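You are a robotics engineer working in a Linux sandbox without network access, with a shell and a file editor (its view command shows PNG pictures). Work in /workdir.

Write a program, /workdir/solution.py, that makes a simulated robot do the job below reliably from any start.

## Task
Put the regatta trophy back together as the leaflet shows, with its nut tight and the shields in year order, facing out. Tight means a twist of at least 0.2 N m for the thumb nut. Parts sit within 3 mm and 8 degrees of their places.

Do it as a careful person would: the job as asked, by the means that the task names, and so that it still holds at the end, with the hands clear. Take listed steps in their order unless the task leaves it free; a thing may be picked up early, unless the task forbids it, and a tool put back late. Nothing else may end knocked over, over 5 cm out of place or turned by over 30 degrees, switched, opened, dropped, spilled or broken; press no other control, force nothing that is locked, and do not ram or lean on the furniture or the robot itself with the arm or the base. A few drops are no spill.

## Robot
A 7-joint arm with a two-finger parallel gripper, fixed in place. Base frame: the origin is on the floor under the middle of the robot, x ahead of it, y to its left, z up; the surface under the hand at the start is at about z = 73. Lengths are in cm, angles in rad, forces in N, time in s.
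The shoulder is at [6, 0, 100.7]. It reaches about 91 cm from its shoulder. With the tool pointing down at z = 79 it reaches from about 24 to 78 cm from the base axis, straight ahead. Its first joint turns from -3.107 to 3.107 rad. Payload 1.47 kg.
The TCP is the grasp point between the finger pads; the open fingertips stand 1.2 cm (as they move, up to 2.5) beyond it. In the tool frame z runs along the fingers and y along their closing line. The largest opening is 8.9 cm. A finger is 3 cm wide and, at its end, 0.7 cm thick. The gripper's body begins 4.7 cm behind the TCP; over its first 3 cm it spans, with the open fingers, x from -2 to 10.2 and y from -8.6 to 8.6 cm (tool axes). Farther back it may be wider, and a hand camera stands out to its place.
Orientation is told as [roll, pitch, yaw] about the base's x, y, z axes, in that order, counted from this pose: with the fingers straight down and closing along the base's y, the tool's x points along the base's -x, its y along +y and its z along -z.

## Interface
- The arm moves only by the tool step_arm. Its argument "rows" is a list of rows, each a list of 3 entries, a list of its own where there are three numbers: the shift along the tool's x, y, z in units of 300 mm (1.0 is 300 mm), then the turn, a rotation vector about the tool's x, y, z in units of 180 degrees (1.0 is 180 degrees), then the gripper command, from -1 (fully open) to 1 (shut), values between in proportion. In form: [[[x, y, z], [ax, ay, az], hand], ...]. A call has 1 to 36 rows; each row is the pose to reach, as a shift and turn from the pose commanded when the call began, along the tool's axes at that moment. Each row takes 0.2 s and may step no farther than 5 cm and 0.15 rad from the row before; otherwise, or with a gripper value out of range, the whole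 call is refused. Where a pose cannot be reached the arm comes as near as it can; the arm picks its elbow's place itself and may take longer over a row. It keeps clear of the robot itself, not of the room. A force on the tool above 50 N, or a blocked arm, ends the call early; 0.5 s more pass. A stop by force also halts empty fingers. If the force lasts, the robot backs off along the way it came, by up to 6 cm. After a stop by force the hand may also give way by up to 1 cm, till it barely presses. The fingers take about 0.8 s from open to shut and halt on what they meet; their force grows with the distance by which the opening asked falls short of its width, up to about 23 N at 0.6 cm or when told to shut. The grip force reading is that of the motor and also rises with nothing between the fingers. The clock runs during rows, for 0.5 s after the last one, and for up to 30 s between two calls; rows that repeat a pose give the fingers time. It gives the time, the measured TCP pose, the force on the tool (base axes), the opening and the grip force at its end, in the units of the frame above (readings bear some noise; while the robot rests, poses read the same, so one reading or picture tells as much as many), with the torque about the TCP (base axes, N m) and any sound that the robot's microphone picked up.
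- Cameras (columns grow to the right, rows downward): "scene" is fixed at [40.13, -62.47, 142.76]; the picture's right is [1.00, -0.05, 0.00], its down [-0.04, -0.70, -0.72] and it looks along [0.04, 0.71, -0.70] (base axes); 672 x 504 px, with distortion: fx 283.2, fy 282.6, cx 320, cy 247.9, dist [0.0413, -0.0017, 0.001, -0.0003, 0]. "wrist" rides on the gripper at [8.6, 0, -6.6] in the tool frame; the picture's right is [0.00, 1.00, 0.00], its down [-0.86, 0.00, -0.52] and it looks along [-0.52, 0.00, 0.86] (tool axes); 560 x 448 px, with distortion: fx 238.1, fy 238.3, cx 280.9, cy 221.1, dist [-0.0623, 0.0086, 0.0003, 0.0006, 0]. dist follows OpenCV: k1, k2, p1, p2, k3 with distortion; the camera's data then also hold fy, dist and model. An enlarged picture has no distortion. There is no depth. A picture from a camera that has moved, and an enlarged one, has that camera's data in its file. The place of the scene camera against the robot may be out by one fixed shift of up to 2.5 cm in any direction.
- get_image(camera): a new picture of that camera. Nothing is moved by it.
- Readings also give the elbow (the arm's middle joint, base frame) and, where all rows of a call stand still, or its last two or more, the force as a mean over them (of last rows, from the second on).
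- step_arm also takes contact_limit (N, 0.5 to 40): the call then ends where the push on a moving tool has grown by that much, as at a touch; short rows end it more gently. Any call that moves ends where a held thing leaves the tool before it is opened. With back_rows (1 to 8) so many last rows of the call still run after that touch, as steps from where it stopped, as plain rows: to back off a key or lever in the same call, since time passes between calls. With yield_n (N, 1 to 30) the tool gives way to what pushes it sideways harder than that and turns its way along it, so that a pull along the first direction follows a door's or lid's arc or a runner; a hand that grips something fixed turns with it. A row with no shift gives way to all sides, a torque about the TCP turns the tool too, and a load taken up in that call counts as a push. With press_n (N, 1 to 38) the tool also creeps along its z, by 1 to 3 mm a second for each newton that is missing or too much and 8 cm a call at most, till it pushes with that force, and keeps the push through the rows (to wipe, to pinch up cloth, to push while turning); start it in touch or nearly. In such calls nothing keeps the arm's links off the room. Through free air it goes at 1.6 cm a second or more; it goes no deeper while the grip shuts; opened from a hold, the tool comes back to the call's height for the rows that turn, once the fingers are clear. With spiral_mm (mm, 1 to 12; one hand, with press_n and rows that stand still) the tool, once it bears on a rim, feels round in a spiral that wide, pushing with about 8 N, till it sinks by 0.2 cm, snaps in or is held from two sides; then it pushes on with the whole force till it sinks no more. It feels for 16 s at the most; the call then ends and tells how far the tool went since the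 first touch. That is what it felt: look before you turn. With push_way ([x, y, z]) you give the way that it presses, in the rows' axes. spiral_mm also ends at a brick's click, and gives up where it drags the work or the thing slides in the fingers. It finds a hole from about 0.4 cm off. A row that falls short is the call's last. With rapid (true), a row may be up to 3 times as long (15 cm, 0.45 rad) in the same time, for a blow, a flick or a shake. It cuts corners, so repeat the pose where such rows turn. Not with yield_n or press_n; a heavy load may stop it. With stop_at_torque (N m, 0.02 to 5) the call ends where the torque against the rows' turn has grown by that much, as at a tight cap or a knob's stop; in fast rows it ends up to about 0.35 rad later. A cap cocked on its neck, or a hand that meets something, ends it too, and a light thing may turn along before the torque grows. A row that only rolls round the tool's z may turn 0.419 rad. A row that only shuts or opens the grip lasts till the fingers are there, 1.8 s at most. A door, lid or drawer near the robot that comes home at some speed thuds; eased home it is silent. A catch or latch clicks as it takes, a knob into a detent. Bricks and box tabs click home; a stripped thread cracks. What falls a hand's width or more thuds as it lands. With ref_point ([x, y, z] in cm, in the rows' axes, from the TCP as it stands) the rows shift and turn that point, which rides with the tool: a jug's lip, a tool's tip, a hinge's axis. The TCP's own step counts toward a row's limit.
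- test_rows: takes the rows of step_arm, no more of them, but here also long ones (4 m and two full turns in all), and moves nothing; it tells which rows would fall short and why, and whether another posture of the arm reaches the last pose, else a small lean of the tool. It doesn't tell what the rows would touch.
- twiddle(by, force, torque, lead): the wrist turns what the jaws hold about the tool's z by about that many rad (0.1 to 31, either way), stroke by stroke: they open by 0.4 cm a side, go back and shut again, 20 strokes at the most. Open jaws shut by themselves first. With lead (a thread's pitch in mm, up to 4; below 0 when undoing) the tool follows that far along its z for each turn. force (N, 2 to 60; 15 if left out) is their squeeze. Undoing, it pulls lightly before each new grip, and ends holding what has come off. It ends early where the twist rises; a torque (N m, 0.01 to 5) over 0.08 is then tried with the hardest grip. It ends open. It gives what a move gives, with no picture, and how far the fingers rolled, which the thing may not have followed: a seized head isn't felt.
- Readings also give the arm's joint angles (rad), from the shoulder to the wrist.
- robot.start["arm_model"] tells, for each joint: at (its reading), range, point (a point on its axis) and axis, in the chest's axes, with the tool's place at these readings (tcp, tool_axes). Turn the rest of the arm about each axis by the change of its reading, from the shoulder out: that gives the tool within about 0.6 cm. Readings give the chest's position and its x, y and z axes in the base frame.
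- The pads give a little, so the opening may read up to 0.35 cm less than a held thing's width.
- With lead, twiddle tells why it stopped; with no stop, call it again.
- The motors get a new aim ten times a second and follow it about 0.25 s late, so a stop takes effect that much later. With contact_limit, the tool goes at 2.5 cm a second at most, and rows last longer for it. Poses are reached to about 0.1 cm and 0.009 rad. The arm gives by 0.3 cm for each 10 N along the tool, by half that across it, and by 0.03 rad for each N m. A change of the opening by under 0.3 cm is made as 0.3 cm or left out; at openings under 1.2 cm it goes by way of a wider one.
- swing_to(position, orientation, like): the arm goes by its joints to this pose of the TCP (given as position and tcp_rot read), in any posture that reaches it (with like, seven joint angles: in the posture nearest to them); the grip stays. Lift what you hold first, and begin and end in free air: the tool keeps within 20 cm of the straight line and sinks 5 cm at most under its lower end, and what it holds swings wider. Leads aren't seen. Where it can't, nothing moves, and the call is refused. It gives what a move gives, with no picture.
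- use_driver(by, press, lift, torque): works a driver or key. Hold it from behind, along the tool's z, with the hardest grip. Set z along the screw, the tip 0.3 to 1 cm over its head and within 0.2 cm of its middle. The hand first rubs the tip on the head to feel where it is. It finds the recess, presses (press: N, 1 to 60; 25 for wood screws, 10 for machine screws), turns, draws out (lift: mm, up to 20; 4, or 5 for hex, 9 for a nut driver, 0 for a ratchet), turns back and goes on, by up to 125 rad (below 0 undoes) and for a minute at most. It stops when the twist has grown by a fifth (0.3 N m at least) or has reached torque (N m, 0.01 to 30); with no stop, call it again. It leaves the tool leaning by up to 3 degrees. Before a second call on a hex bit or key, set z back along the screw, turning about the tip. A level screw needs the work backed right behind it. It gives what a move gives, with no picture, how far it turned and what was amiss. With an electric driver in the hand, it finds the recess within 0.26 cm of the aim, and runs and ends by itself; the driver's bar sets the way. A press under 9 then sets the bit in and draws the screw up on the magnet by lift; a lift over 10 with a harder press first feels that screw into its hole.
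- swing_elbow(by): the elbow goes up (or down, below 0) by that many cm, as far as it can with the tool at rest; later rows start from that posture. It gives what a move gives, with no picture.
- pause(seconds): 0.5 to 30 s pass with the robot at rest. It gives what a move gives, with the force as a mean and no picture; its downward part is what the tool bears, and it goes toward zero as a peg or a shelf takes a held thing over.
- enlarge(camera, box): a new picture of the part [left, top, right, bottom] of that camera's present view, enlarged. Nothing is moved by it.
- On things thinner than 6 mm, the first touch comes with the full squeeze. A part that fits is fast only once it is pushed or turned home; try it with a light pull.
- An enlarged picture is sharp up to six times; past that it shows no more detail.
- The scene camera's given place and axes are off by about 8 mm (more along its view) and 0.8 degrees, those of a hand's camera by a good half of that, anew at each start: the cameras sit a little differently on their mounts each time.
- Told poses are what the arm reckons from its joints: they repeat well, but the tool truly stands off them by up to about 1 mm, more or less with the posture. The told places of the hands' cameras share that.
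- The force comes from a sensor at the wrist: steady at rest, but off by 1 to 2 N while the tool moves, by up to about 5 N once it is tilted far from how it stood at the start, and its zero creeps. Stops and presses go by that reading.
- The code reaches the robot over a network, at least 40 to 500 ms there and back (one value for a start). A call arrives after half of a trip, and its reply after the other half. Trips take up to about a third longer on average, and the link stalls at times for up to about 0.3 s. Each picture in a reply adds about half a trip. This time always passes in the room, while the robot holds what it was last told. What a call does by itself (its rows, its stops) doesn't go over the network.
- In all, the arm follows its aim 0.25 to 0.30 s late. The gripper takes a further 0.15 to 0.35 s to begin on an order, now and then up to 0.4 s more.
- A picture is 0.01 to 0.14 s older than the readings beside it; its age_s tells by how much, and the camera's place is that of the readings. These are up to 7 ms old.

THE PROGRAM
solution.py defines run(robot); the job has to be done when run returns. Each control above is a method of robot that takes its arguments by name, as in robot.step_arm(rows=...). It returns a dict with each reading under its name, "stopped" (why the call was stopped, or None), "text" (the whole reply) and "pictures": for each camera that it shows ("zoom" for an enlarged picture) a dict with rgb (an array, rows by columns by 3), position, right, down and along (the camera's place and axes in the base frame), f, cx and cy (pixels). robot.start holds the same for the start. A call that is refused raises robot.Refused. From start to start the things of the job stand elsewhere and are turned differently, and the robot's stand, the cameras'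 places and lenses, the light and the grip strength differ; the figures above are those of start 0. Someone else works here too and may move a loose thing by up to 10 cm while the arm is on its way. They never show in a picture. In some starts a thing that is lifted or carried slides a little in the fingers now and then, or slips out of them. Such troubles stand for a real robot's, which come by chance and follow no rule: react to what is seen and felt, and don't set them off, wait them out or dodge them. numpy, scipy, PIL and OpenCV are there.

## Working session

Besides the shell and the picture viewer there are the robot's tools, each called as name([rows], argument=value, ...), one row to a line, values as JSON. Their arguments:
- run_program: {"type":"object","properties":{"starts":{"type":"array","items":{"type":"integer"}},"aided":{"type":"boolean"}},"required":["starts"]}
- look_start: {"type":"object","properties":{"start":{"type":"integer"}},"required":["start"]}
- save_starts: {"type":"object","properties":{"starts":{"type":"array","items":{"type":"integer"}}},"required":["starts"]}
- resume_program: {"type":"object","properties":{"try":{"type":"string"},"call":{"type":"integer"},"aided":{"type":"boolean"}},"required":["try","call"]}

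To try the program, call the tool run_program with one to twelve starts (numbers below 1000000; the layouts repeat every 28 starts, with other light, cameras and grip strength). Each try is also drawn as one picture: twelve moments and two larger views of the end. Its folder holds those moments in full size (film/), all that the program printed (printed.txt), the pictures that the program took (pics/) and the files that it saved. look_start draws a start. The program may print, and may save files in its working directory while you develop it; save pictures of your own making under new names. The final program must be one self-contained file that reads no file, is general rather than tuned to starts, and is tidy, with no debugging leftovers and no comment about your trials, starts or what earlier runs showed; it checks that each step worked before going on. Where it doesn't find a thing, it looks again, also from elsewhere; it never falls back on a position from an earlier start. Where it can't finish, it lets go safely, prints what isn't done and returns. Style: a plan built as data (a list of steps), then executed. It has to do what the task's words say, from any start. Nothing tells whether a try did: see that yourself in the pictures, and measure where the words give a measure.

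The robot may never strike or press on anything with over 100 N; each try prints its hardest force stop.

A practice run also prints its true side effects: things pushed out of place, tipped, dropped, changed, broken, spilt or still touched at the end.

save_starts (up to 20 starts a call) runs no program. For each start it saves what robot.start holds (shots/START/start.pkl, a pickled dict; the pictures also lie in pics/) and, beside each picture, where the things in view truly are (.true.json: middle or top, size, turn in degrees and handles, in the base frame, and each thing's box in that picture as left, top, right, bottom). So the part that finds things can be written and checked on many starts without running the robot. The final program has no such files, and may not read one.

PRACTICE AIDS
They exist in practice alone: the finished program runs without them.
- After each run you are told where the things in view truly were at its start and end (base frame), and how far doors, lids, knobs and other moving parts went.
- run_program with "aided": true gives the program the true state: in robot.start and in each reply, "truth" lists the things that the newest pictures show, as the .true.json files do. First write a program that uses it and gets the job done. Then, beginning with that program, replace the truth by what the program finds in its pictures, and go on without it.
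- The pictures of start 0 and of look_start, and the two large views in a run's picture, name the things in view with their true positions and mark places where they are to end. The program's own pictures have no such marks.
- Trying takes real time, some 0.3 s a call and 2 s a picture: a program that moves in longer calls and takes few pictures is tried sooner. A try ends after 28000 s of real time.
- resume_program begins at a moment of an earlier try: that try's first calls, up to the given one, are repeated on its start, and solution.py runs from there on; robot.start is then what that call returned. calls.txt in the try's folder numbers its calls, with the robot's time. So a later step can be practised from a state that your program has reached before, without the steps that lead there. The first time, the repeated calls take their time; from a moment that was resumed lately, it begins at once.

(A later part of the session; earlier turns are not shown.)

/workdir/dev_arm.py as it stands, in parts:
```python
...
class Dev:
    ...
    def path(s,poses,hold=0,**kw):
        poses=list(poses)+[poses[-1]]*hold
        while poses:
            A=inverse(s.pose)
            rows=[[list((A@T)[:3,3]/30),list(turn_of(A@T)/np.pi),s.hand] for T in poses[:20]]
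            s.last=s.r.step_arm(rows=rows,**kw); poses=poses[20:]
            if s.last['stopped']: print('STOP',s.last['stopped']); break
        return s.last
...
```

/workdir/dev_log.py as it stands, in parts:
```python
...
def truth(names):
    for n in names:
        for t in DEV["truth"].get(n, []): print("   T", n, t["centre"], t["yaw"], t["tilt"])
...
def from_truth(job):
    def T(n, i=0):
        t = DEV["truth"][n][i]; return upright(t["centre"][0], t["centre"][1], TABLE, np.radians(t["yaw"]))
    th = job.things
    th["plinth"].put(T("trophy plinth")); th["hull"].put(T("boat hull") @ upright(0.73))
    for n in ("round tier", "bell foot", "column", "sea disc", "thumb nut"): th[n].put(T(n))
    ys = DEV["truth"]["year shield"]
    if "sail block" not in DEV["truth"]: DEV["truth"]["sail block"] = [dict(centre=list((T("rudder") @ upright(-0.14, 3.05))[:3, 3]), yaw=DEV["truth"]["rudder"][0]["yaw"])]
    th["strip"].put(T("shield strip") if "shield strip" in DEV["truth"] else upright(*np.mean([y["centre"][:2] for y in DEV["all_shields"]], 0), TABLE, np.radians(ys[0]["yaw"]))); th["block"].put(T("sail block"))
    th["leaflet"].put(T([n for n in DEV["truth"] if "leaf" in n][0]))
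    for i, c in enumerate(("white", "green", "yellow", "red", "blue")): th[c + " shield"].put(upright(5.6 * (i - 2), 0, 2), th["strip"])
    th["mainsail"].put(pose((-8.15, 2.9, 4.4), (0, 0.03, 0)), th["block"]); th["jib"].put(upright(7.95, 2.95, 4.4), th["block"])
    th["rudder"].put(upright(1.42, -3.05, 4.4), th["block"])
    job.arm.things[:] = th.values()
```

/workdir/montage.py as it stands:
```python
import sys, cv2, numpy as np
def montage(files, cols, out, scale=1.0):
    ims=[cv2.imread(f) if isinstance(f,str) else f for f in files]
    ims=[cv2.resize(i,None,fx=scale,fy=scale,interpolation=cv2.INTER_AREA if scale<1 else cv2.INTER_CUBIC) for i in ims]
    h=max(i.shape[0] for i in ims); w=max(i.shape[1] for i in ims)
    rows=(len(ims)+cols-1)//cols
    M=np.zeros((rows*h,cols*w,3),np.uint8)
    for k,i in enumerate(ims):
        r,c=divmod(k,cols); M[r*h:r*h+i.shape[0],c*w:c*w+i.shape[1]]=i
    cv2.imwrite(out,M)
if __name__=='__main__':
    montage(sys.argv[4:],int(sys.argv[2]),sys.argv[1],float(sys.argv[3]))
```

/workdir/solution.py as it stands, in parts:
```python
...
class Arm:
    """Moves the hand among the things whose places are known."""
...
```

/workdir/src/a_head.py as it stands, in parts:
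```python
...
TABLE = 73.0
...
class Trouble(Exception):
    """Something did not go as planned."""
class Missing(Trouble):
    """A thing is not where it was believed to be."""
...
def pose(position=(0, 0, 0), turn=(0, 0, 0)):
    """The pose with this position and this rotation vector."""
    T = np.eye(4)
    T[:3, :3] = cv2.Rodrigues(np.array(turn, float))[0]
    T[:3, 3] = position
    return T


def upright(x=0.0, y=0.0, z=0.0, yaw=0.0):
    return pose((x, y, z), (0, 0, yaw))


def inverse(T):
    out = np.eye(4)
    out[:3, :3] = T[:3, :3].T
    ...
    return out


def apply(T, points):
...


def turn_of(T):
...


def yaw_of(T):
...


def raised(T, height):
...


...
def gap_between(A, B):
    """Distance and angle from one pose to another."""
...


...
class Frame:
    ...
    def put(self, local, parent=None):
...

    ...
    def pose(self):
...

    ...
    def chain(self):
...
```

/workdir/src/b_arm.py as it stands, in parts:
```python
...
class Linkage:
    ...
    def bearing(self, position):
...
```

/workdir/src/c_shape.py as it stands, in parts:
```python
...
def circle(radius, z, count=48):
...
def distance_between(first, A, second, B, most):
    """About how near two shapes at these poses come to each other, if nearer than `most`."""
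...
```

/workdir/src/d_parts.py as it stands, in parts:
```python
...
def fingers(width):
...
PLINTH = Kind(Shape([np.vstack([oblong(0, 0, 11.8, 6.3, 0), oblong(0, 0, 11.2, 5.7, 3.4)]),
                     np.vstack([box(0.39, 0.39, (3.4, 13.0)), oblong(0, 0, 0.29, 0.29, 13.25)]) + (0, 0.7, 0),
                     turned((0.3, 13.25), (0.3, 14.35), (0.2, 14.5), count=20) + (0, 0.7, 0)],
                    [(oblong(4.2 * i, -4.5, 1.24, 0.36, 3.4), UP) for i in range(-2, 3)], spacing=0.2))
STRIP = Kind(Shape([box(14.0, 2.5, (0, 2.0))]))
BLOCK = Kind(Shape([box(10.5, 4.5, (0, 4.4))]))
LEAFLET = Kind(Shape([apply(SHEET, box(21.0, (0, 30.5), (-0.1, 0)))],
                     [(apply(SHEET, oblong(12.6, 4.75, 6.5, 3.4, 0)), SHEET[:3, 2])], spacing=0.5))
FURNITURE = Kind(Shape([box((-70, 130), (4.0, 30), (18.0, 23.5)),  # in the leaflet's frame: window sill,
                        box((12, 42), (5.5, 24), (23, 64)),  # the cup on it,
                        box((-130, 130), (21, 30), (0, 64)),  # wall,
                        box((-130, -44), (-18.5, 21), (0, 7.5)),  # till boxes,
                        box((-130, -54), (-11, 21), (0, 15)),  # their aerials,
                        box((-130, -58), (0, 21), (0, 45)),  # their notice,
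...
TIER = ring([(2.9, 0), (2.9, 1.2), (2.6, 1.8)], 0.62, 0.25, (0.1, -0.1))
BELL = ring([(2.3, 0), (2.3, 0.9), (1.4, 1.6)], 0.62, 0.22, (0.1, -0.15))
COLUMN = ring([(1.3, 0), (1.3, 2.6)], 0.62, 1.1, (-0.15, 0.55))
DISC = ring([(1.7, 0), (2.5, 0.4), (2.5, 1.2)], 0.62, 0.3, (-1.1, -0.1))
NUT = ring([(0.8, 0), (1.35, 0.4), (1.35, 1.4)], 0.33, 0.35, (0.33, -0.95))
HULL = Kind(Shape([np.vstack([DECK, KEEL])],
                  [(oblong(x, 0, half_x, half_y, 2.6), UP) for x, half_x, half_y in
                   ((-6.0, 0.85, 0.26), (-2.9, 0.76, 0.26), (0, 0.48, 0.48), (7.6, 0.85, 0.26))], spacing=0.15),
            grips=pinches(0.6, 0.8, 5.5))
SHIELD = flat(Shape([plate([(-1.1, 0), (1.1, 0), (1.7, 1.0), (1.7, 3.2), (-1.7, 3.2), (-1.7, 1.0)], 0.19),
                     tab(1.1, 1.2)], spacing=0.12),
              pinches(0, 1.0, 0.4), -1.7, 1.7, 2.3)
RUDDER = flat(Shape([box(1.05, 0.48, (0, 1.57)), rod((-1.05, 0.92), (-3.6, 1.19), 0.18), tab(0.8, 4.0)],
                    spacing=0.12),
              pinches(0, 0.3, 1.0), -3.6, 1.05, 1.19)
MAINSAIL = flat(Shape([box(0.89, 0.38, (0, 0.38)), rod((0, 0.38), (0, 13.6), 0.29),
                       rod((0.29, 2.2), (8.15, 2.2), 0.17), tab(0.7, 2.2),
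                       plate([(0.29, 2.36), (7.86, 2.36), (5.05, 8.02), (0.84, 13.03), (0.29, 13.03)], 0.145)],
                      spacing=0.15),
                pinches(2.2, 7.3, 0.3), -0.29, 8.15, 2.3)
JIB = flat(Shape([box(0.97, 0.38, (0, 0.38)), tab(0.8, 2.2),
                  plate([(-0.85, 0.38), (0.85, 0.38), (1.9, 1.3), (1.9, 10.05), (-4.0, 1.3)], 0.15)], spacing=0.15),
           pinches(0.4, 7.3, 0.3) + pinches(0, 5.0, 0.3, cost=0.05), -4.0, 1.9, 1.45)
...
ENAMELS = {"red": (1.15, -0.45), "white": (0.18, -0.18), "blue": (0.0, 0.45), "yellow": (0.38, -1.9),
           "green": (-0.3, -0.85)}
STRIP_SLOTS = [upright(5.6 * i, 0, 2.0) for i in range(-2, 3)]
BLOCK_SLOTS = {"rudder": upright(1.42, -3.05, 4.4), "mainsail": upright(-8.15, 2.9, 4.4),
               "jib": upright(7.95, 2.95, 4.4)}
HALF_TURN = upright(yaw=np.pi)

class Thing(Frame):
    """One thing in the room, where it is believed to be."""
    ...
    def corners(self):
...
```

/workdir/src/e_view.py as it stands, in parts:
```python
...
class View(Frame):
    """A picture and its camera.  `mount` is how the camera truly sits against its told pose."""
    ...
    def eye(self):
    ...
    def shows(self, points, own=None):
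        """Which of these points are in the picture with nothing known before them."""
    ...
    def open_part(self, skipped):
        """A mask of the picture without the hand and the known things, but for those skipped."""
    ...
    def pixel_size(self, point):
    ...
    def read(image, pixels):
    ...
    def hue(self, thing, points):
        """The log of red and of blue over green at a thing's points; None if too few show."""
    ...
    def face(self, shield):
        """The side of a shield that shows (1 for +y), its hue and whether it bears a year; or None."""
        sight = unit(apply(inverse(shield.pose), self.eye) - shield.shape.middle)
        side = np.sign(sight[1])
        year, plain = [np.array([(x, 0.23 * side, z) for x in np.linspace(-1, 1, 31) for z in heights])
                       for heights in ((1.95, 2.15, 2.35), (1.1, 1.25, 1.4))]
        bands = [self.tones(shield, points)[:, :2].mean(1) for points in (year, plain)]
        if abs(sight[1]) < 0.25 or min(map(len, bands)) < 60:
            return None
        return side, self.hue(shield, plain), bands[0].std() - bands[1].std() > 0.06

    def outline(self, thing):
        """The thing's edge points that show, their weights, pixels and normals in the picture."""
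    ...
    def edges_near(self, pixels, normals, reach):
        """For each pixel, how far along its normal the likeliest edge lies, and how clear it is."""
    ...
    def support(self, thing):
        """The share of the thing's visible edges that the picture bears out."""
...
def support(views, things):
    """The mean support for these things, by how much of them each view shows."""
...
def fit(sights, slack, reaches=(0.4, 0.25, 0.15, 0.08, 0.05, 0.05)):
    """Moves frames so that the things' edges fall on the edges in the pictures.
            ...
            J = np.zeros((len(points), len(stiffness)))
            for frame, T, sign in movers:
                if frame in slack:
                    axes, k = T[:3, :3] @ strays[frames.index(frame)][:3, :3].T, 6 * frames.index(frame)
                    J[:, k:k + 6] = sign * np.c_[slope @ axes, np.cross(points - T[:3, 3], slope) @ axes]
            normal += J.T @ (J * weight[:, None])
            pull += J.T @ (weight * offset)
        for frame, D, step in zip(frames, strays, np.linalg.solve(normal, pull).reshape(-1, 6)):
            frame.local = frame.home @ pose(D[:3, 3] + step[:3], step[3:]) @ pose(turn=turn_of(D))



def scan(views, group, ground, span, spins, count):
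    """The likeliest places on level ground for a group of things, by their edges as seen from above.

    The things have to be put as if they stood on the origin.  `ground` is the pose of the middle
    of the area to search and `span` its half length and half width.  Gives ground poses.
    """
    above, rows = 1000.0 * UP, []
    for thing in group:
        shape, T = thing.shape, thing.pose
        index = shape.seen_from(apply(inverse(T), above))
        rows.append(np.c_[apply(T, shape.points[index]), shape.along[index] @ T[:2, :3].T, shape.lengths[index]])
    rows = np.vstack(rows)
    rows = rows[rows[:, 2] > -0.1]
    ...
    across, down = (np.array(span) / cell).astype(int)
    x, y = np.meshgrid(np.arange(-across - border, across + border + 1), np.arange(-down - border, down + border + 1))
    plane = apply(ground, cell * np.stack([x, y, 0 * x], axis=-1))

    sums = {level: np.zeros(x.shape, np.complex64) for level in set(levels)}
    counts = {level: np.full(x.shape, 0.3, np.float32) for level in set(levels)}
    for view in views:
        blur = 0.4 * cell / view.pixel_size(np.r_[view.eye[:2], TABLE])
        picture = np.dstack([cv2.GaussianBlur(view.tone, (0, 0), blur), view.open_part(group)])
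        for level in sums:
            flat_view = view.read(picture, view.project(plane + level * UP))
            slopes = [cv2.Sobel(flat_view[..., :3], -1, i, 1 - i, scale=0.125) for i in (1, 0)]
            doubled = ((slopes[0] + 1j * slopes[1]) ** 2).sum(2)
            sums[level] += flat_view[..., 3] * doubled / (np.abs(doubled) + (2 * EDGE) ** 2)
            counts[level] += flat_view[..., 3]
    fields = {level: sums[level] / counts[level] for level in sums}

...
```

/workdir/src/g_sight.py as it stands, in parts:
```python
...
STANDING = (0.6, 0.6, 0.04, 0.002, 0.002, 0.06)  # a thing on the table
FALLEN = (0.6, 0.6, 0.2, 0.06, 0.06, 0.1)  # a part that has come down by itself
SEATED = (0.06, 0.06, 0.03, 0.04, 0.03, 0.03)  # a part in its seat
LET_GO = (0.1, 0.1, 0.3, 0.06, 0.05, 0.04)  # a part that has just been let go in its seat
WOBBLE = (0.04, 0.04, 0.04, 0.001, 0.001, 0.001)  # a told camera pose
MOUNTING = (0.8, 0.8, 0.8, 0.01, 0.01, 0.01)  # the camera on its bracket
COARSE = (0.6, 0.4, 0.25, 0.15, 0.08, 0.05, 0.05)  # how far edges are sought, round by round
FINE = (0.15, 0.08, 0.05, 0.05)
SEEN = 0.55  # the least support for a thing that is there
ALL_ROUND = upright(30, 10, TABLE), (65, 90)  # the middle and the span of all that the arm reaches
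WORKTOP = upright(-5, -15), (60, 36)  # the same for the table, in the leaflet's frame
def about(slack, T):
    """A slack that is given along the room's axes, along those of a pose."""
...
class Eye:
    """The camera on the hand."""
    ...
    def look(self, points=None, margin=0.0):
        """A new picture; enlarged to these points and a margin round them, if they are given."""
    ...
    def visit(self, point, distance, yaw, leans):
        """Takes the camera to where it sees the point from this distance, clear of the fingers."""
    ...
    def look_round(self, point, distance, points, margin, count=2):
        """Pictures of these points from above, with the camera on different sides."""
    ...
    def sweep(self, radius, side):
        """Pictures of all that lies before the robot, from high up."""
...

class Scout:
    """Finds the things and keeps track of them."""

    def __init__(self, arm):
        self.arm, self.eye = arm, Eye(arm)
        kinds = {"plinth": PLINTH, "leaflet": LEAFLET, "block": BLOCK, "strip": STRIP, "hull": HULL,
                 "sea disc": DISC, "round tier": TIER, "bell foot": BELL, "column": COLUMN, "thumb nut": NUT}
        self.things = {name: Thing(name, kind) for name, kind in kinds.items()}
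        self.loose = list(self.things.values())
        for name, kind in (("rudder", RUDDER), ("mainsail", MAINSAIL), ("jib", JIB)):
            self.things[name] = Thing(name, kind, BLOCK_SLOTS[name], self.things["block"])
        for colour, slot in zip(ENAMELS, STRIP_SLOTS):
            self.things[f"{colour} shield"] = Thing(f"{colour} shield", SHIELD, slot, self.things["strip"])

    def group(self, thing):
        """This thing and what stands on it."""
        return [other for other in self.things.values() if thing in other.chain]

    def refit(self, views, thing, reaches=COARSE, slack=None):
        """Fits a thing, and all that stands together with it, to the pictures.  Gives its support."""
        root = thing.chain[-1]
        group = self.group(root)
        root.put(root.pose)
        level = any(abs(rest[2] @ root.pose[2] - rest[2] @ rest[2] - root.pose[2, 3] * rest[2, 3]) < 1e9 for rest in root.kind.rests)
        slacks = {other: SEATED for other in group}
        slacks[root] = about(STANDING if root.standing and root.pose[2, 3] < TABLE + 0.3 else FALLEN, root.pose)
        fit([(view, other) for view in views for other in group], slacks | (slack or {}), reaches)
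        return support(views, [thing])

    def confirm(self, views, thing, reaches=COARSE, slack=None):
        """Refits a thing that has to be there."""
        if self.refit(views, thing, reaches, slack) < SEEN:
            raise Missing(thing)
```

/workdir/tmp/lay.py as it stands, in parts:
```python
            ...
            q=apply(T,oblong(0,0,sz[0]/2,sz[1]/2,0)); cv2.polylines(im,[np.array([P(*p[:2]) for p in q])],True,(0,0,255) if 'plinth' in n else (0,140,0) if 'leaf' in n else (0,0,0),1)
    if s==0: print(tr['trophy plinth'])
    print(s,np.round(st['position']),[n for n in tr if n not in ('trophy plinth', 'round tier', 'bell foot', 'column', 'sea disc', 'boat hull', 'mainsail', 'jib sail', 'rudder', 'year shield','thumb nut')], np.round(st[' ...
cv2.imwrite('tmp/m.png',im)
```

```bash
cd /workdir; grep -H -E "done_|_hull" runs/014*/printed.txt | awk -F'[][,]' '($2<0.62 || ($3+0>0 && $3<0.62))' | cut -c1-150; ls runs/014_start10/*hull*.jpg runs/014_start14/*done*.jpg
```

```text
runs/014_start10/printed.txt:  043_done_plinth [0.93, 0.19] [-0.34 -0.03 -0.01] [ 0.1 -5.3 -0.1] true-off [-0.3  0.2 -2.7] 
runs/014_start10/printed.txt:  048_done_plinth [0.85, 0.37] [ 0.08 -0.02 -0.01] [ 0.7 -0.8 -0.8] true-off [ 0.1 -0.1 -2.6] 
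runs/014_start10/printed.txt:  056_base_hull [0.31]  true-off [-0.1  0.2 -2.6] 
runs/014_start10/printed.txt:  057_near_hull [0.22, 0.84] [0. 0. 0.] [0. 0. 0.] true-off [ 0.  -0.2  0. ] 
runs/014_start10/printed.txt:  058_done_hull [0.34, 0.64] [-0.02 -0.    0.  ] [0.4 0.9 0. ] true-off [ 0.  -1.   0.3] 
runs/014_start14/printed.txt:  036_done_plinth [0.89, 0.58] [ 0.19 -0.02  0.  ] [ 0.4 -4.1 -0. ] true-off [ 0.2  0.3 -1.7] 
runs/014_start14/printed.txt:  041_done_plinth [0.88, 0.53] [-0.25 -0.01 -0.03] [-1.8 -8.4 -0.1] true-off [-0.1 -0.1 -1.6] 
runs/014_start14/printed.txt:  046_done_plinth [0.79, 0.42] [-0.08 -0.01  0.  ] [0.3 1.7 0.6] true-off [ 0.2  0.1 -1.6] 
runs/014_start14/printed.txt:  051_done_plinth [0.0, 0.28] [-0.    0.03 -0.  ] [ 0.8 -0.6  0. ] true-off [-1.2  3.8 -1.2] 
runs/014_start14/printed.txt:  055_near_hull [0.55, 0.9] [-0.15  0.05  0.03] [ 0.3 -0.4  0.2] true-off [ 0.3 -0.1  0.1] 
runs/014_start14/printed.txt:  059_base_hull [0.43]  true-off [-0.1  0.2 -1.6] 
runs/014_start14/printed.txt:  060_near_hull [0.61, 0.79] [-0.05 -0.06  0.01] [ 0.3 -0.2 -0.9] true-off [ 0.  -0.1 -0. ] 
runs/014_start14/printed.txt:  061_done_hull [0.61, 0.71] [-0.05 -0.03 -0.  ] [-0.7  1.1 -1.5] true-off [ 0.   0.2 -0.6] 
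runs/014_start14/printed.txt:  064_base_hull [0.44]  true-off [-0.   0.2 -1.6] 
runs/014_start14/printed.txt:  065_near_hull [0.27, 0.92] [-0.03  0.05 -0.02] [-0.3  0.   0.5] true-off [ 0.2 -0.  -0. ] 
runs/014_start9/printed.txt:  049_done_plinth [0.59, 0.71] [-0.11 -0.12  0.03] [ 0.3 -1.5  0.1] true-off [ 0.2 -0.4  0.4] 
runs/014_start10/044_pick_hull.jpg
runs/014_start10/045_held_hull.jpg
runs/014_start10/056_base_hull.jpg
runs/014_start10/057_near_hull.jpg
runs/014_start10/058_done_hull.jpg
runs/014_start14/007_done_plinth.jpg
runs/014_start14/012_done_plinth.jpg
runs/014_start14/017_done_plinth.jpg
runs/014_start14/022_done_plinth.jpg
runs/014_start14/028_done_plinth.jpg
runs/014_start14/036_done_plinth.jpg
runs/014_start14/041_done_plinth.jpg
runs/014_start14/046_done_plinth.jpg
runs/014_start14/051_done_plinth.jpg
runs/014_start14/056_done_hull.jpg
runs/014_start14/061_done_hull.jpg
runs/014_start14/066_done_hull.jpg
```

```bash
cd /workdir; python - <<'E'
import re
def sub(f,a,b):
    s=open(f).read(); assert s.count(a)==1,(f,a,s.count(a)); open(f,'w').write(s.replace(a,b))
sub('src/e_view.py','''"""The side of a shield that shows (1 for +y), its hue and whether it bears a year; or None."""''',
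 '''"""The hue of a shield, and how clearly its year is on its -y side (below 0: on the other); or None."""''')
sub('src/e_view.py','''        return side, self.hue(shield, plain), bands[0].std() - bands[1].std() > 0.06''',
 '''        return self.hue(shield, plain), side * (0.06 + bands[1].std() - bands[0].std())''')
sub('src/e_view.py','''def scan(views, group, ground, span, spins, count):''','''def scan(views, group, ground, span, spins, count, floor=None):''')
sub('src/e_view.py','''    of the area to search and `span` its half length and half width.  Gives ground poses.''',
'''    of the area to search, `span` its half length and half width, and `floor` the thing whose top it
    is, if any.  Gives ground poses.''')
sub('src/e_view.py','view.open_part(group)','view.open_part(group + [floor])')
sub('src/e_view.py','''pose(turn=turn_of(D))



def scan''','''pose(turn=turn_of(D))


def scan''')
s=open('src/g_sight.py').read()
s=s[:s.index('class Scout:')]+'''class Scout:
    """Finds the things and keeps track of them."""

    def __init__(self, arm):
        self.arm, self.eye = arm, Eye(arm)
        self.things = {name: Thing(name, kind) for name, kind in LOOSE.items()}
        self.shields = [Thing(f"{colour} shield", SHIELD, slot, self.things["strip"])
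                        for colour, slot in zip(ENAMELS, STRIP_SLOTS)]
        rig = [Thing(name, kind, slot, self.things["block"]) for name, (kind, slot) in RIG.items()]
        self.things.update({thing.name: thing for thing in self.shields + rig})
        self.furniture = Thing("furniture", FURNITURE)
        self.calibrated = False

    def group(self, thing):
        """This thing and what stands on it."""
        return [other for other in self.things.values() if thing in other.chain]

    def enter(self, thing, known=True):
        """Enters a thing, with what stands on it, among those that the arm minds; or strikes it out."""
        group = self.group(thing)
        self.arm.things[:] = [other for other in self.arm.things if other not in group] + group * known

    def refit(self, views, thing, reaches=COARSE, slack=None):
        """Fits a thing, and all that stands together with it, to the pictures."""
        root = thing.chain[-1]
        slacks = dict.fromkeys(self.group(root), SEATED)
        sights = [(view, other) for view in views for other in slacks]
        slacks[root] = about(STANDING if root.standing and root.home[2, 3] < TABLE + 0.1 else FALLEN, root.home)
        fit(sights, slacks | (slack or {}), reaches)
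        root.home = upright(yaw=yaw_of(root.local @ inverse(root.home))) @ root.home
        root.home[:2, 3] = root.local[:2, 3]

    def confirm(self, views, thing, reaches=COARSE, slack=None):
        """Refits a thing that has to be where it is believed to be, as has all that carries it."""
        root = thing.chain[-1]
        before = {other: (other.home, other.local) for other in self.group(root)}
        self.refit(views, thing, reaches, slack)
        for other in dict.fromkeys([root, thing]):
            if support(views, self.group(other)) < SEEN:
                for member, (home, local) in before.items():
                    member.home, member.local = home, local
                raise Missing(other)

    def merit(self, views, thing):
        """How well the pictures bear a thing out, by its edges and, if it is a ring, by its colour."""
        merit = support(views, self.group(thing))
        if thing.kind.hue and thing.standing:
            top = circle(0.95, thing.shape.vertices[:, 2].max() + 0.03, 16)
            hues = [hue for hue in (view.hue(thing, top) for view in views) if hue is not None]
            stray = min((np.linalg.norm(hue - thing.kind.hue) for hue in hues), default=0.0)
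            merit -= 0.5 * np.clip(stray - 0.35, 0, 0.6)
        if thing.parent:
            return merit + 0.05
        gap = min((distance_between(other.shape, other.pose, thing.shape, thing.pose, 1.0)
                   for other in self.arm.things if thing not in other.chain), default=1.0)
        return merit - 0.3 * (gap < -0.45)

    def places(self, views, thing, ground, span, rests, floor=None):
        """Where a thing may be lying within a level area, by a quick look."""
        found = []
        for rest in rests:
            thing.put(rest)
            spins = not (thing.kind.round and abs(rest[2, 2]) > 0.9)
            found += [(T @ rest, None) for T in scan(views, self.group(thing), ground, span, spins,
                                                     3 if floor else 8, floor)]
        return found

    def rank(self, views, thing, places):
        """Fits a thing at each of these places.  Gives the merits and the fitted places, the best first."""
        mount, group, ranking = self.eye.mount, self.group(thing), []
        self.enter(thing)
        for local, parent in places:
            thing.put(local, parent)
            near = [view for view in views if view.shows(thing.corners, thing).mean() > 0.1]
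            slack = {thing: LET_GO if parent else about((1.0, 1.0, 0.04, 0.002, 0.002, 0.1), local)}
            if not self.calibrated:
                mount.local, slack[mount] = mount.home, MOUNTING
            fit([(view, other) for view in near for other in group], slack, ROUGH[2 * self.calibrated:])
            ranking.append((self.merit(near, thing), thing.local, parent))
        return sorted(ranking, key=lambda entry: -entry[0])

    def find(self, views, thing, ground, span):
        """Puts a thing at its likeliest place on the table.  Tells whether it shows there."""
        ranking = self.rank(views, thing, self.places(views, thing, ground, span, [np.eye(4)]))
        merit, T, _ = ranking[0]
        thing.put(upright(*T[:2, 3], TABLE, yaw_of(T)))
        self.enter(thing, merit > SEEN)
        return merit > SEEN

    def inspect(self, thing):
        """Fits a thing to close pictures from two sides.  Tells whether it shows well in them."""
        views = self.eye.look_round(thing.middle, 22 + thing.shape.radius, thing.corners, 2.5)
        self.refit(views, thing, slack={thing: LET_GO} if thing.parent else None)
        if self.merit(views, thing) < SURE:
            return False
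        if thing.kind is SHIELD and not thing.standing:
            self.read_shields(views, [thing])
        return True

    def searches(self, point):
        """Sets of pictures with the ground that they cover: round a point first, then of everything."""
        area = upright(*point[:2], TABLE)
        yield self.eye.look_round(area[:3, 3], 40, apply(area, circle(19, 0)), 1.0), area, (22, 22)
        for radius, side in SWEEPS:
            yield self.eye.sweep(radius, side), self.things["leaflet"].pose @ WORKTOP[0], WORKTOP[1]

    def seek(self, thing, hints=()):
        """Looks for a thing that is not where it was; hints are seats that it may have dropped into."""
        was, point = (thing.pose, None), thing.middle
        self.enter(thing, len(self.group(thing)) > 1)
        for views, ground, span in self.searches(point):
            places = self.places(views, thing, ground, span, thing.kind.rests)
            for floor in map(self.things.get, ("plinth", "strip", "block")):
                if thing.kind.grips and floor in self.arm.things:
                    *half, top = floor.shape.corners[0].max(0)
                    places += self.places(views, thing, raised(floor.pose, top), half, thing.kind.rests, floor)
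            for merit, *place in self.rank(views, thing, places + list(hints))[:3]:
                thing.put(*place)
                if merit > SEEN - 0.1 and self.inspect(thing):
                    return
            thing.put(*was)
            self.enter(thing, len(self.group(thing)) > 1)
        raise Trouble(f"the {thing.name} is nowhere to be seen")

    def calibrate(self):
        """Finds how the camera sits on its bracket, from pictures of the plinth from all sides."""
        plinth, mount, views = self.things["plinth"], self.eye.mount, []
        heading = self.arm.linkage.bearing(plinth.middle)
        for turn, lean in ((0.9, 0), (1.6, 0.5), (2.4, -0.1), (3.14, 0.6), (3.9, -0.1), (4.7, 0.5), (5.4, 0)):
            if self.eye.visit(apply(plinth.pose, (0, 0, 4)), 27, heading + turn, (lean, 0.2)):
                view, tries = self.eye.look(plinth.corners, 1.5), []
                for x, y, _ in [(0, 0, 0), *circle(1.3, 0, 8)]:
                    view.local = pose((x, y, 0)) @ view.home
                    fit([(view, plinth)], {view: (1, 1, 1, 0.02, 0.02, 0.02)}, ROUGH + (0.1,))
                    tries.append((view.support(plinth), view.local))
                best, view.local = max(tries, key=lambda attempt: attempt[0])
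                views += [view] * (best > SEEN)
                slack = {mount: MOUNTING, plinth: (3, 3, 0.03, 0.001, 0.001, 0.1)} | dict.fromkeys(views, WOBBLE)
                fit([(view, plinth) for view in views], slack, (0.1, 0.1, 0.05))
        if len(views) < 4 or max(gap_between(view.home, view.local)[0] for view in views) > 0.25:
            raise Trouble("the pictures of the plinth do not agree")
        plinth.put(upright(*plinth.pose[:2, 3], TABLE, yaw_of(plinth.pose)))
        self.calibrated = True

    def read_shields(self, views, shields):
        """Tells these shields apart by their enamels, and turns each so that its year is on its -y side."""
        faces = [[face for face in (view.face(shield) for view in views) if face] for shield in shields]
        if not all(faces):
            raise Trouble("a shield's face does not show")
        hues = np.array([np.mean([hue for hue, _ in seen], axis=0) for seen in faces])
        enamels = np.array([ENAMELS[shield.name.split()[0]] for shield in shields])
        places = [(shield.home @ (np.eye(4) if sum(front for _, front in seen) > 0 else HALF_TURN), shield.parent)
                  for shield, seen in zip(shields, faces)]
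        for i, j in zip(*linear_sum_assignment(np.square(hues[:, None] - enamels).sum(2))):
            shields[j].put(*places[i])

    def read_strip(self):
        """Looks at the shields on their strip from both sides."""
        strip, views = self.things["strip"], []
        for side in (1, -1):
            if any(self.eye.visit(apply(strip.pose, (0, 0, 3.5)), distance, yaw_of(strip.pose) + side * 1.57,
                                  (-0.2, 0, 0.2)) for distance in (26, 33)):
                views.append(self.eye.look(strip.corners, 1.0))
                self.confirm(views[-1:], strip)
        self.read_shields(views, self.shields)

    def survey(self, radius, side):
        """Finds all those things in one sweep that are not yet known."""
        arm, things = self.arm, self.things
        views = self.eye.sweep(radius, side)
        if not self.calibrated:
            arm.things.clear()
            for name in ("plinth", "leaflet", "block"):
                if not self.find(views, things[name], *ALL_ROUND):
                    raise Trouble(f"the {name} is not in sight")
            self.furniture.put(np.eye(4), things["leaflet"])
            arm.bounds[1:] = [self.furniture]
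            self.calibrate()
            for name in ("leaflet", "block"):
                self.refit(views, things[name], ROUGH)
        ground, span = things["leaflet"].pose @ WORKTOP[0], WORKTOP[1]
        unseen = [name for name in LOOSE
                  if things[name] not in arm.things and not self.find(views, things[name], ground, span)]
        if unseen:
            raise Trouble(f"not in sight: {', '.join(unseen)}")

'''
s=s.replace('''COARSE = (0.6, 0.4, 0.25, 0.15, 0.08, 0.05, 0.05)  # how far edges are sought, round by round
''','''ROUGH = (1.2, 0.9, 0.6, 0.4, 0.3, 0.2)  # how far edges are sought, round by round
COARSE = (0.6, 0.4, 0.25, 0.15, 0.08, 0.05, 0.05)
''').replace('''SEEN = 0.55  # the least support for a thing that is there
''','''SEEN, SURE = 0.52, 0.65  # the least support for a thing that is expected, and for one that is not
SWEEPS = (55, 1), (42, -1), (62, -1), (48, 1)  # the radius of a sweep, and the side that the camera is on
''')
open('src/g_sight.py','w').write(s)
sub('src/d_parts.py','''BLOCK_SLOTS = {"rudder": upright(1.42, -3.05, 4.4), "mainsail": upright(-8.15, 2.9, 4.4),
               "jib": upright(7.95, 2.95, 4.4)}
''','''RIG = {"rudder": (RUDDER, upright(1.42, -3.05, 4.4)),  # what stands in the block, and in which slot
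       "mainsail": (MAINSAIL, upright(-8.15, 2.9, 4.4)), "jib": (JIB, upright(7.95, 2.95, 4.4))}
LOOSE = {"plinth": PLINTH, "leaflet": LEAFLET, "block": BLOCK, "strip": STRIP, "hull": HULL, "sea disc": DISC,
         "round tier": TIER, "bell foot": BELL, "column": COLUMN, "thumb nut": NUT}
''')
E
cat > lib.py <<'E'
import glob, pickle, os, time, json, sys
for f in sorted(glob.glob('/workdir/src/[a-z]_*.py')):
    if 'h_job' in f and os.environ.get('NOJOB'): continue
    exec(compile(open(f).read(),f,'exec'))
from montage import montage
np.set_printoptions(precision=3,suppress=True,linewidth=170)
def load(f): return pickle.load(open(f,'rb'))
def draw(v,things,scale=1.0,gamma=0.75):
    im=((v.rgb[...,::-1]/255.)**gamma*255).astype(np.uint8)
    im=cv2.resize(im,None,fx=scale,fy=scale,interpolation=cv2.INTER_CUBIC)
    for t in things:
        pts,w,px,n=v.outline(t)
        if not len(px): continue
        r=max(1.2,0.05/v.pixel_size(pts.mean(0)))
        off,cl=v.edges_near(px,n,r)
        for p,o,c in zip(px,off,cl):
            q=(p+0.5)*scale-0.5
            cv2.circle(im,(int(round(q[0]*16)),int(round(q[1]*16))),10,(0,255,0) if abs(o)<r and c>0.4 else (255,0,255),-1,cv2.LINE_AA,4)
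    return im
class FakeRobot:
    class Refused(Exception): pass
    def __init__(s,start): s.start=load(f'/workdir/shots/{start%28}/start.pkl'); s.start.setdefault('stopped',None)
NAMES={'plinth':'trophy plinth','round tier':'round tier','bell foot':'bell foot','column':'column','sea disc':'sea disc','thumb nut':'thumb nut','hull':'boat hull'}
def truth_of(s):
    tr={}
    for f in glob.glob(f'/workdir/shots/{s%28}/pics/*.true.json'):
        cur={}
        for t in json.load(open(f))['things']: cur.setdefault(t['name'],[]).append(t)
        for n,v in cur.items():
            if len(v)>=len(tr.get(n,[])): tr[n]=v
    for f in glob.glob(f'/workdir/runs/015_start*/truth.pkl'):
        if int(f.split('_start')[1].split('/')[0])%28==s%28:
            for n,v in load(f).items(): tr.setdefault(n,v)
    T=lambda n:upright(*tr[n][0]['centre'][:2],TABLE,np.radians(tr[n][0]['yaw']))
    out={k:T(n) for k,n in NAMES.items() if n in tr}
    if 'hull' in out: out['hull']=out['hull']@upright(0.73)
    out['block']=T('rudder')@upright(-0.14,3.05); ys=tr['year shield']
    out['strip']=T('shield strip') if 'shield strip' in tr else upright(*np.mean([y['centre'][:2] for y in ys],0),TABLE,np.radians(ys[0]['yaw']))
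    if 'leaflet' in tr: out['leaflet']=T('leaflet')
    elif os.path.exists(f'/workdir/runs/014_start{s%28}/true.pkl'): out['leaflet']=load(f'/workdir/runs/014_start{s%28}/true.pkl')['leaflet']
    return out,tr
def sweeps(s,mount,things=(),key='pic'):
    ds=[load(f'/workdir/runs/015_start{s}/sweep{k}.pkl') for k in range(7)]
    return [View(d[key],mount,[(fingers(d['width']),d['hand'])],things) for d in ds]
SW=[122,123,135,113,120,127,131,114,124,139,125]
E
cat > t6.py <<'E'
import os; os.environ['NOJOB']='1'
from lib import *
for s in SW[int(sys.argv[1])::2]:
    tr,raw=truth_of(s); arm=Arm(FakeRobot(s)); sc=Scout(arm); vs=sweeps(s,sc.eye.mount,arm.things); t0=time.time()
    sc.eye.sweep=lambda *a:vs
    def cal():
        m=sc.eye.mount; m.local=m.home; th=[sc.things[n] for n in ('plinth','leaflet','block')]
        fit([(v,o) for v in vs for t in th for o in sc.group(t)],{m:MOUNTING,**{t:STANDING for t in th}},ROUGH+(0.2,0.1)); sc.calibrated=True
    sc.calibrate=cal
    rank=sc.rank; out=[]
    def r2(views,thing,places):
        r=rank(views,thing,places); n=thing.name
        def ok(T):
            if n not in tr: return gap_between(r[0][1],T)[0]<1.5 and gap_between(r[0][1],T)[1]<0.2
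            d=gap_between(tr[n],T); return d[0]<1.5 and (thing.kind.round or d[1]<0.1 or n=='strip' and d[1]>3.04)
        good=[e[0] for e in r if ok(e[1])]; bad=[e[0] for e in r if not ok(e[1])]
        out.append(f"{n[:5]} {max(good,default=0):.2f}/{max(bad,default=0):.2f}{'' if ok(r[0][1]) else ' BAD'}"); return r
    sc.rank=r2
    try: sc.survey(55,1)
    except Trouble as e: print(e)
    print(s,'; '.join(out),round(time.time()-t0),flush=True)
E
(OMP_NUM_THREADS=1 python t6.py 0 > tmp/a.txt 2>&1 &  OMP_NUM_THREADS=1 python t6.py 1 > tmp/b.txt 2>&1; wait); cat tmp/a.txt tmp/b.txt
```

```text
Traceback (most recent call last):
  File "/workdir/t6.py", line 19, in <module>
    try: sc.survey(55,1)
         ~~~~~~~~~^^^^^^
  File "/workdir/src/g_sight.py", line 274, in survey
    if things[name] not in arm.things and not self.find(views, things[name], ground, span)]
                                              ~~~~~~~~~^^^^^^^^^^^^^^^^^^^^^^^^^^^^^^^^^^^
  File "/workdir/src/g_sight.py", line 178, in find
    self.enter(thing, merit > SEEN)
    ~~~~~~~~~~^^^^^^^^^^^^^^^^^^^^^
  File "/workdir/src/g_sight.py", line 112, in enter
    self.arm.things[:] = [other for other in self.arm.things if other not in group] + group * known
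                                                                                      ~~~~~~^~~~~~~
TypeError: can't multiply sequence by non-int of type 'numpy.bool'
the block is not in sight
123 plint 0.84/0.56; leafl 0.74/0.55; block 0.49/0.43 14
the block is not in sight
113 plint 0.82/0.69; leafl 0.67/0.53; block 0.00/0.40 BAD 14
Traceback (most recent call last):
  File "/workdir/t6.py", line 19, in <module>
    try: sc.survey(55,1)
         ~~~~~~~~~^^^^^^
  File "/workdir/src/g_sight.py", line 274, in survey
    if things[name] not in arm.things and not self.find(views, things[name], ground, span)]
                                              ~~~~~~~~~^^^^^^^^^^^^^^^^^^^^^^^^^^^^^^^^^^^
  File "/workdir/src/g_sight.py", line 178, in find
    self.enter(thing, merit > SEEN)
    ~~~~~~~~~~^^^^^^^^^^^^^^^^^^^^^
  File "/workdir/src/g_sight.py", line 112, in enter
    self.arm.things[:] = [other for other in self.arm.things if other not in group] + group * known
                                                                                      ~~~~~~^~~~~~~
TypeError: can't multiply sequence by non-int of type 'numpy.bool'
```

```bash
cd /workdir; cat > ed.py <<'E'
def sub(f,a,b):
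    s=open(f).read(); assert s.count(a)==1,(f,a,s.count(a)); open(f,'w').write(s.replace(a,b))
E
python - <<'E'
from ed import sub
f='src/g_sight.py'
sub(f,'''        self.arm.things[:] = [other for other in self.arm.things if other not in group] + group * known''',
'''        self.arm.things[:] = [other for other in self.arm.things if other not in group] + (group if known else [])''')
sub(f,'''        mount, group, ranking = self.eye.mount, self.group(thing), []
        self.enter(thing)
''','''        mount, group, ranking = self.eye.mount, self.group(thing), []
        mounting = mount.local
        self.enter(thing)
''')
sub(f,'''                mount.local, slack[mount] = mount.home, MOUNTING
''','''                mount.local, slack[mount] = mounting, MOUNTING
''')
sub(f,'''            ranking.append((self.merit(near, thing), thing.local, parent))
        return sorted(ranking, key=lambda entry: -entry[0])
''','''            ranking.append((self.merit(near, thing), thing.local, parent, mount.local))
        ranking.sort(key=lambda entry: -entry[0])
        mount.local = ranking[0][3]
        return [entry[:3] for entry in ranking]
''')
sub(f,"views += [view] * (best > SEEN)\n","if best > SEEN:\n                    views.append(view)\n")
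E
(OMP_NUM_THREADS=1 python t6.py 0 > tmp/a.txt 2>&1 &  OMP_NUM_THREADS=1 python t6.py 1 > tmp/b.txt 2>&1; wait); cat tmp/a.txt tmp/b.txt
```

```text
122 plint 0.85/0.63; leafl 0.85/0.58; block 0.81/0.49; strip 0.81/0.33; hull 0.94/0.61; sea d 0.83/0.35; round 0.80/0.49; bell  0.80/0.42; colum 0.78/0.44; thumb 0.85/0.41 24
135 plint 0.86/0.70; leafl 0.87/0.57; block 0.81/0.48; strip 0.73/0.44; hull 0.63/0.49; sea d 0.82/0.33; round 0.73/0.50; bell  0.77/0.54; colum 0.65/0.45; thumb 0.86/0.58 24
120 plint 0.83/0.60; leafl 0.79/0.62; block 0.74/0.33; strip 0.80/0.39; hull 0.83/0.62; sea d 0.78/0.35; round 0.77/0.42; bell  0.76/0.39; colum 0.75/0.47; thumb 0.86/0.33 24
131 plint 0.84/0.66; leafl 0.77/0.53; block 0.73/0.41; strip 0.73/0.41; hull 0.85/0.67; sea d 0.64/0.35; round 0.81/0.47; bell  0.76/0.48; colum 0.80/0.42; thumb 0.88/0.43 28
124 plint 0.82/0.63; leafl 0.87/0.59; block 0.76/0.42; strip 0.84/0.76; hull 0.91/0.65; sea d 0.86/0.41; round 0.83/0.52; bell  0.81/0.36; colum 0.82/0.36; thumb 0.69/0.29 28
125 plint 0.86/0.60; leafl 0.87/0.61; block 0.82/0.52; strip 0.86/0.73; hull 0.85/0.63; sea d 0.90/0.35; round 0.82/0.42; bell  0.80/0.55; colum 0.85/0.32; thumb 0.86/0.38 24
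123 plint 0.84/0.56; leafl 0.90/0.59; block 0.80/0.47; strip 0.81/0.44; hull 0.87/0.63; sea d 0.82/0.32; round 0.79/0.49; bell  0.79/0.37; colum 0.77/0.39; thumb 0.89/0.46 23
113 plint 0.82/0.69; leafl 0.67/0.54; block 0.61/0.41; strip 0.83/0.69; hull 0.90/0.68; sea d 0.81/0.37; round 0.70/0.44; bell  0.81/0.45; colum 0.77/0.35; thumb 0.80/0.39 23
127 plint 0.83/0.53; leafl 0.82/0.53; block 0.70/0.42; strip 0.77/0.39; hull 0.71/0.54; sea d 0.82/0.33; round 0.76/0.51; bell  0.75/0.40; colum 0.74/0.50; thumb 0.84/0.27 25
114 plint 0.87/0.63; leafl 0.93/0.65; block 0.83/0.52; strip 0.87/0.47; hull 0.85/0.63; sea d 0.87/0.35; round 0.84/0.51; bell  0.81/0.42; colum 0.85/0.52; thumb 0.85/0.36 30
139 plint 0.87/0.65; leafl 0.75/0.59; block 0.77/0.48; strip 0.83/0.38; hull 0.90/0.64; sea d 0.81/0.35; round 0.81/0.46; bell  0.81/0.43; colum 0.80/0.45; thumb 0.79/0.34 26
```

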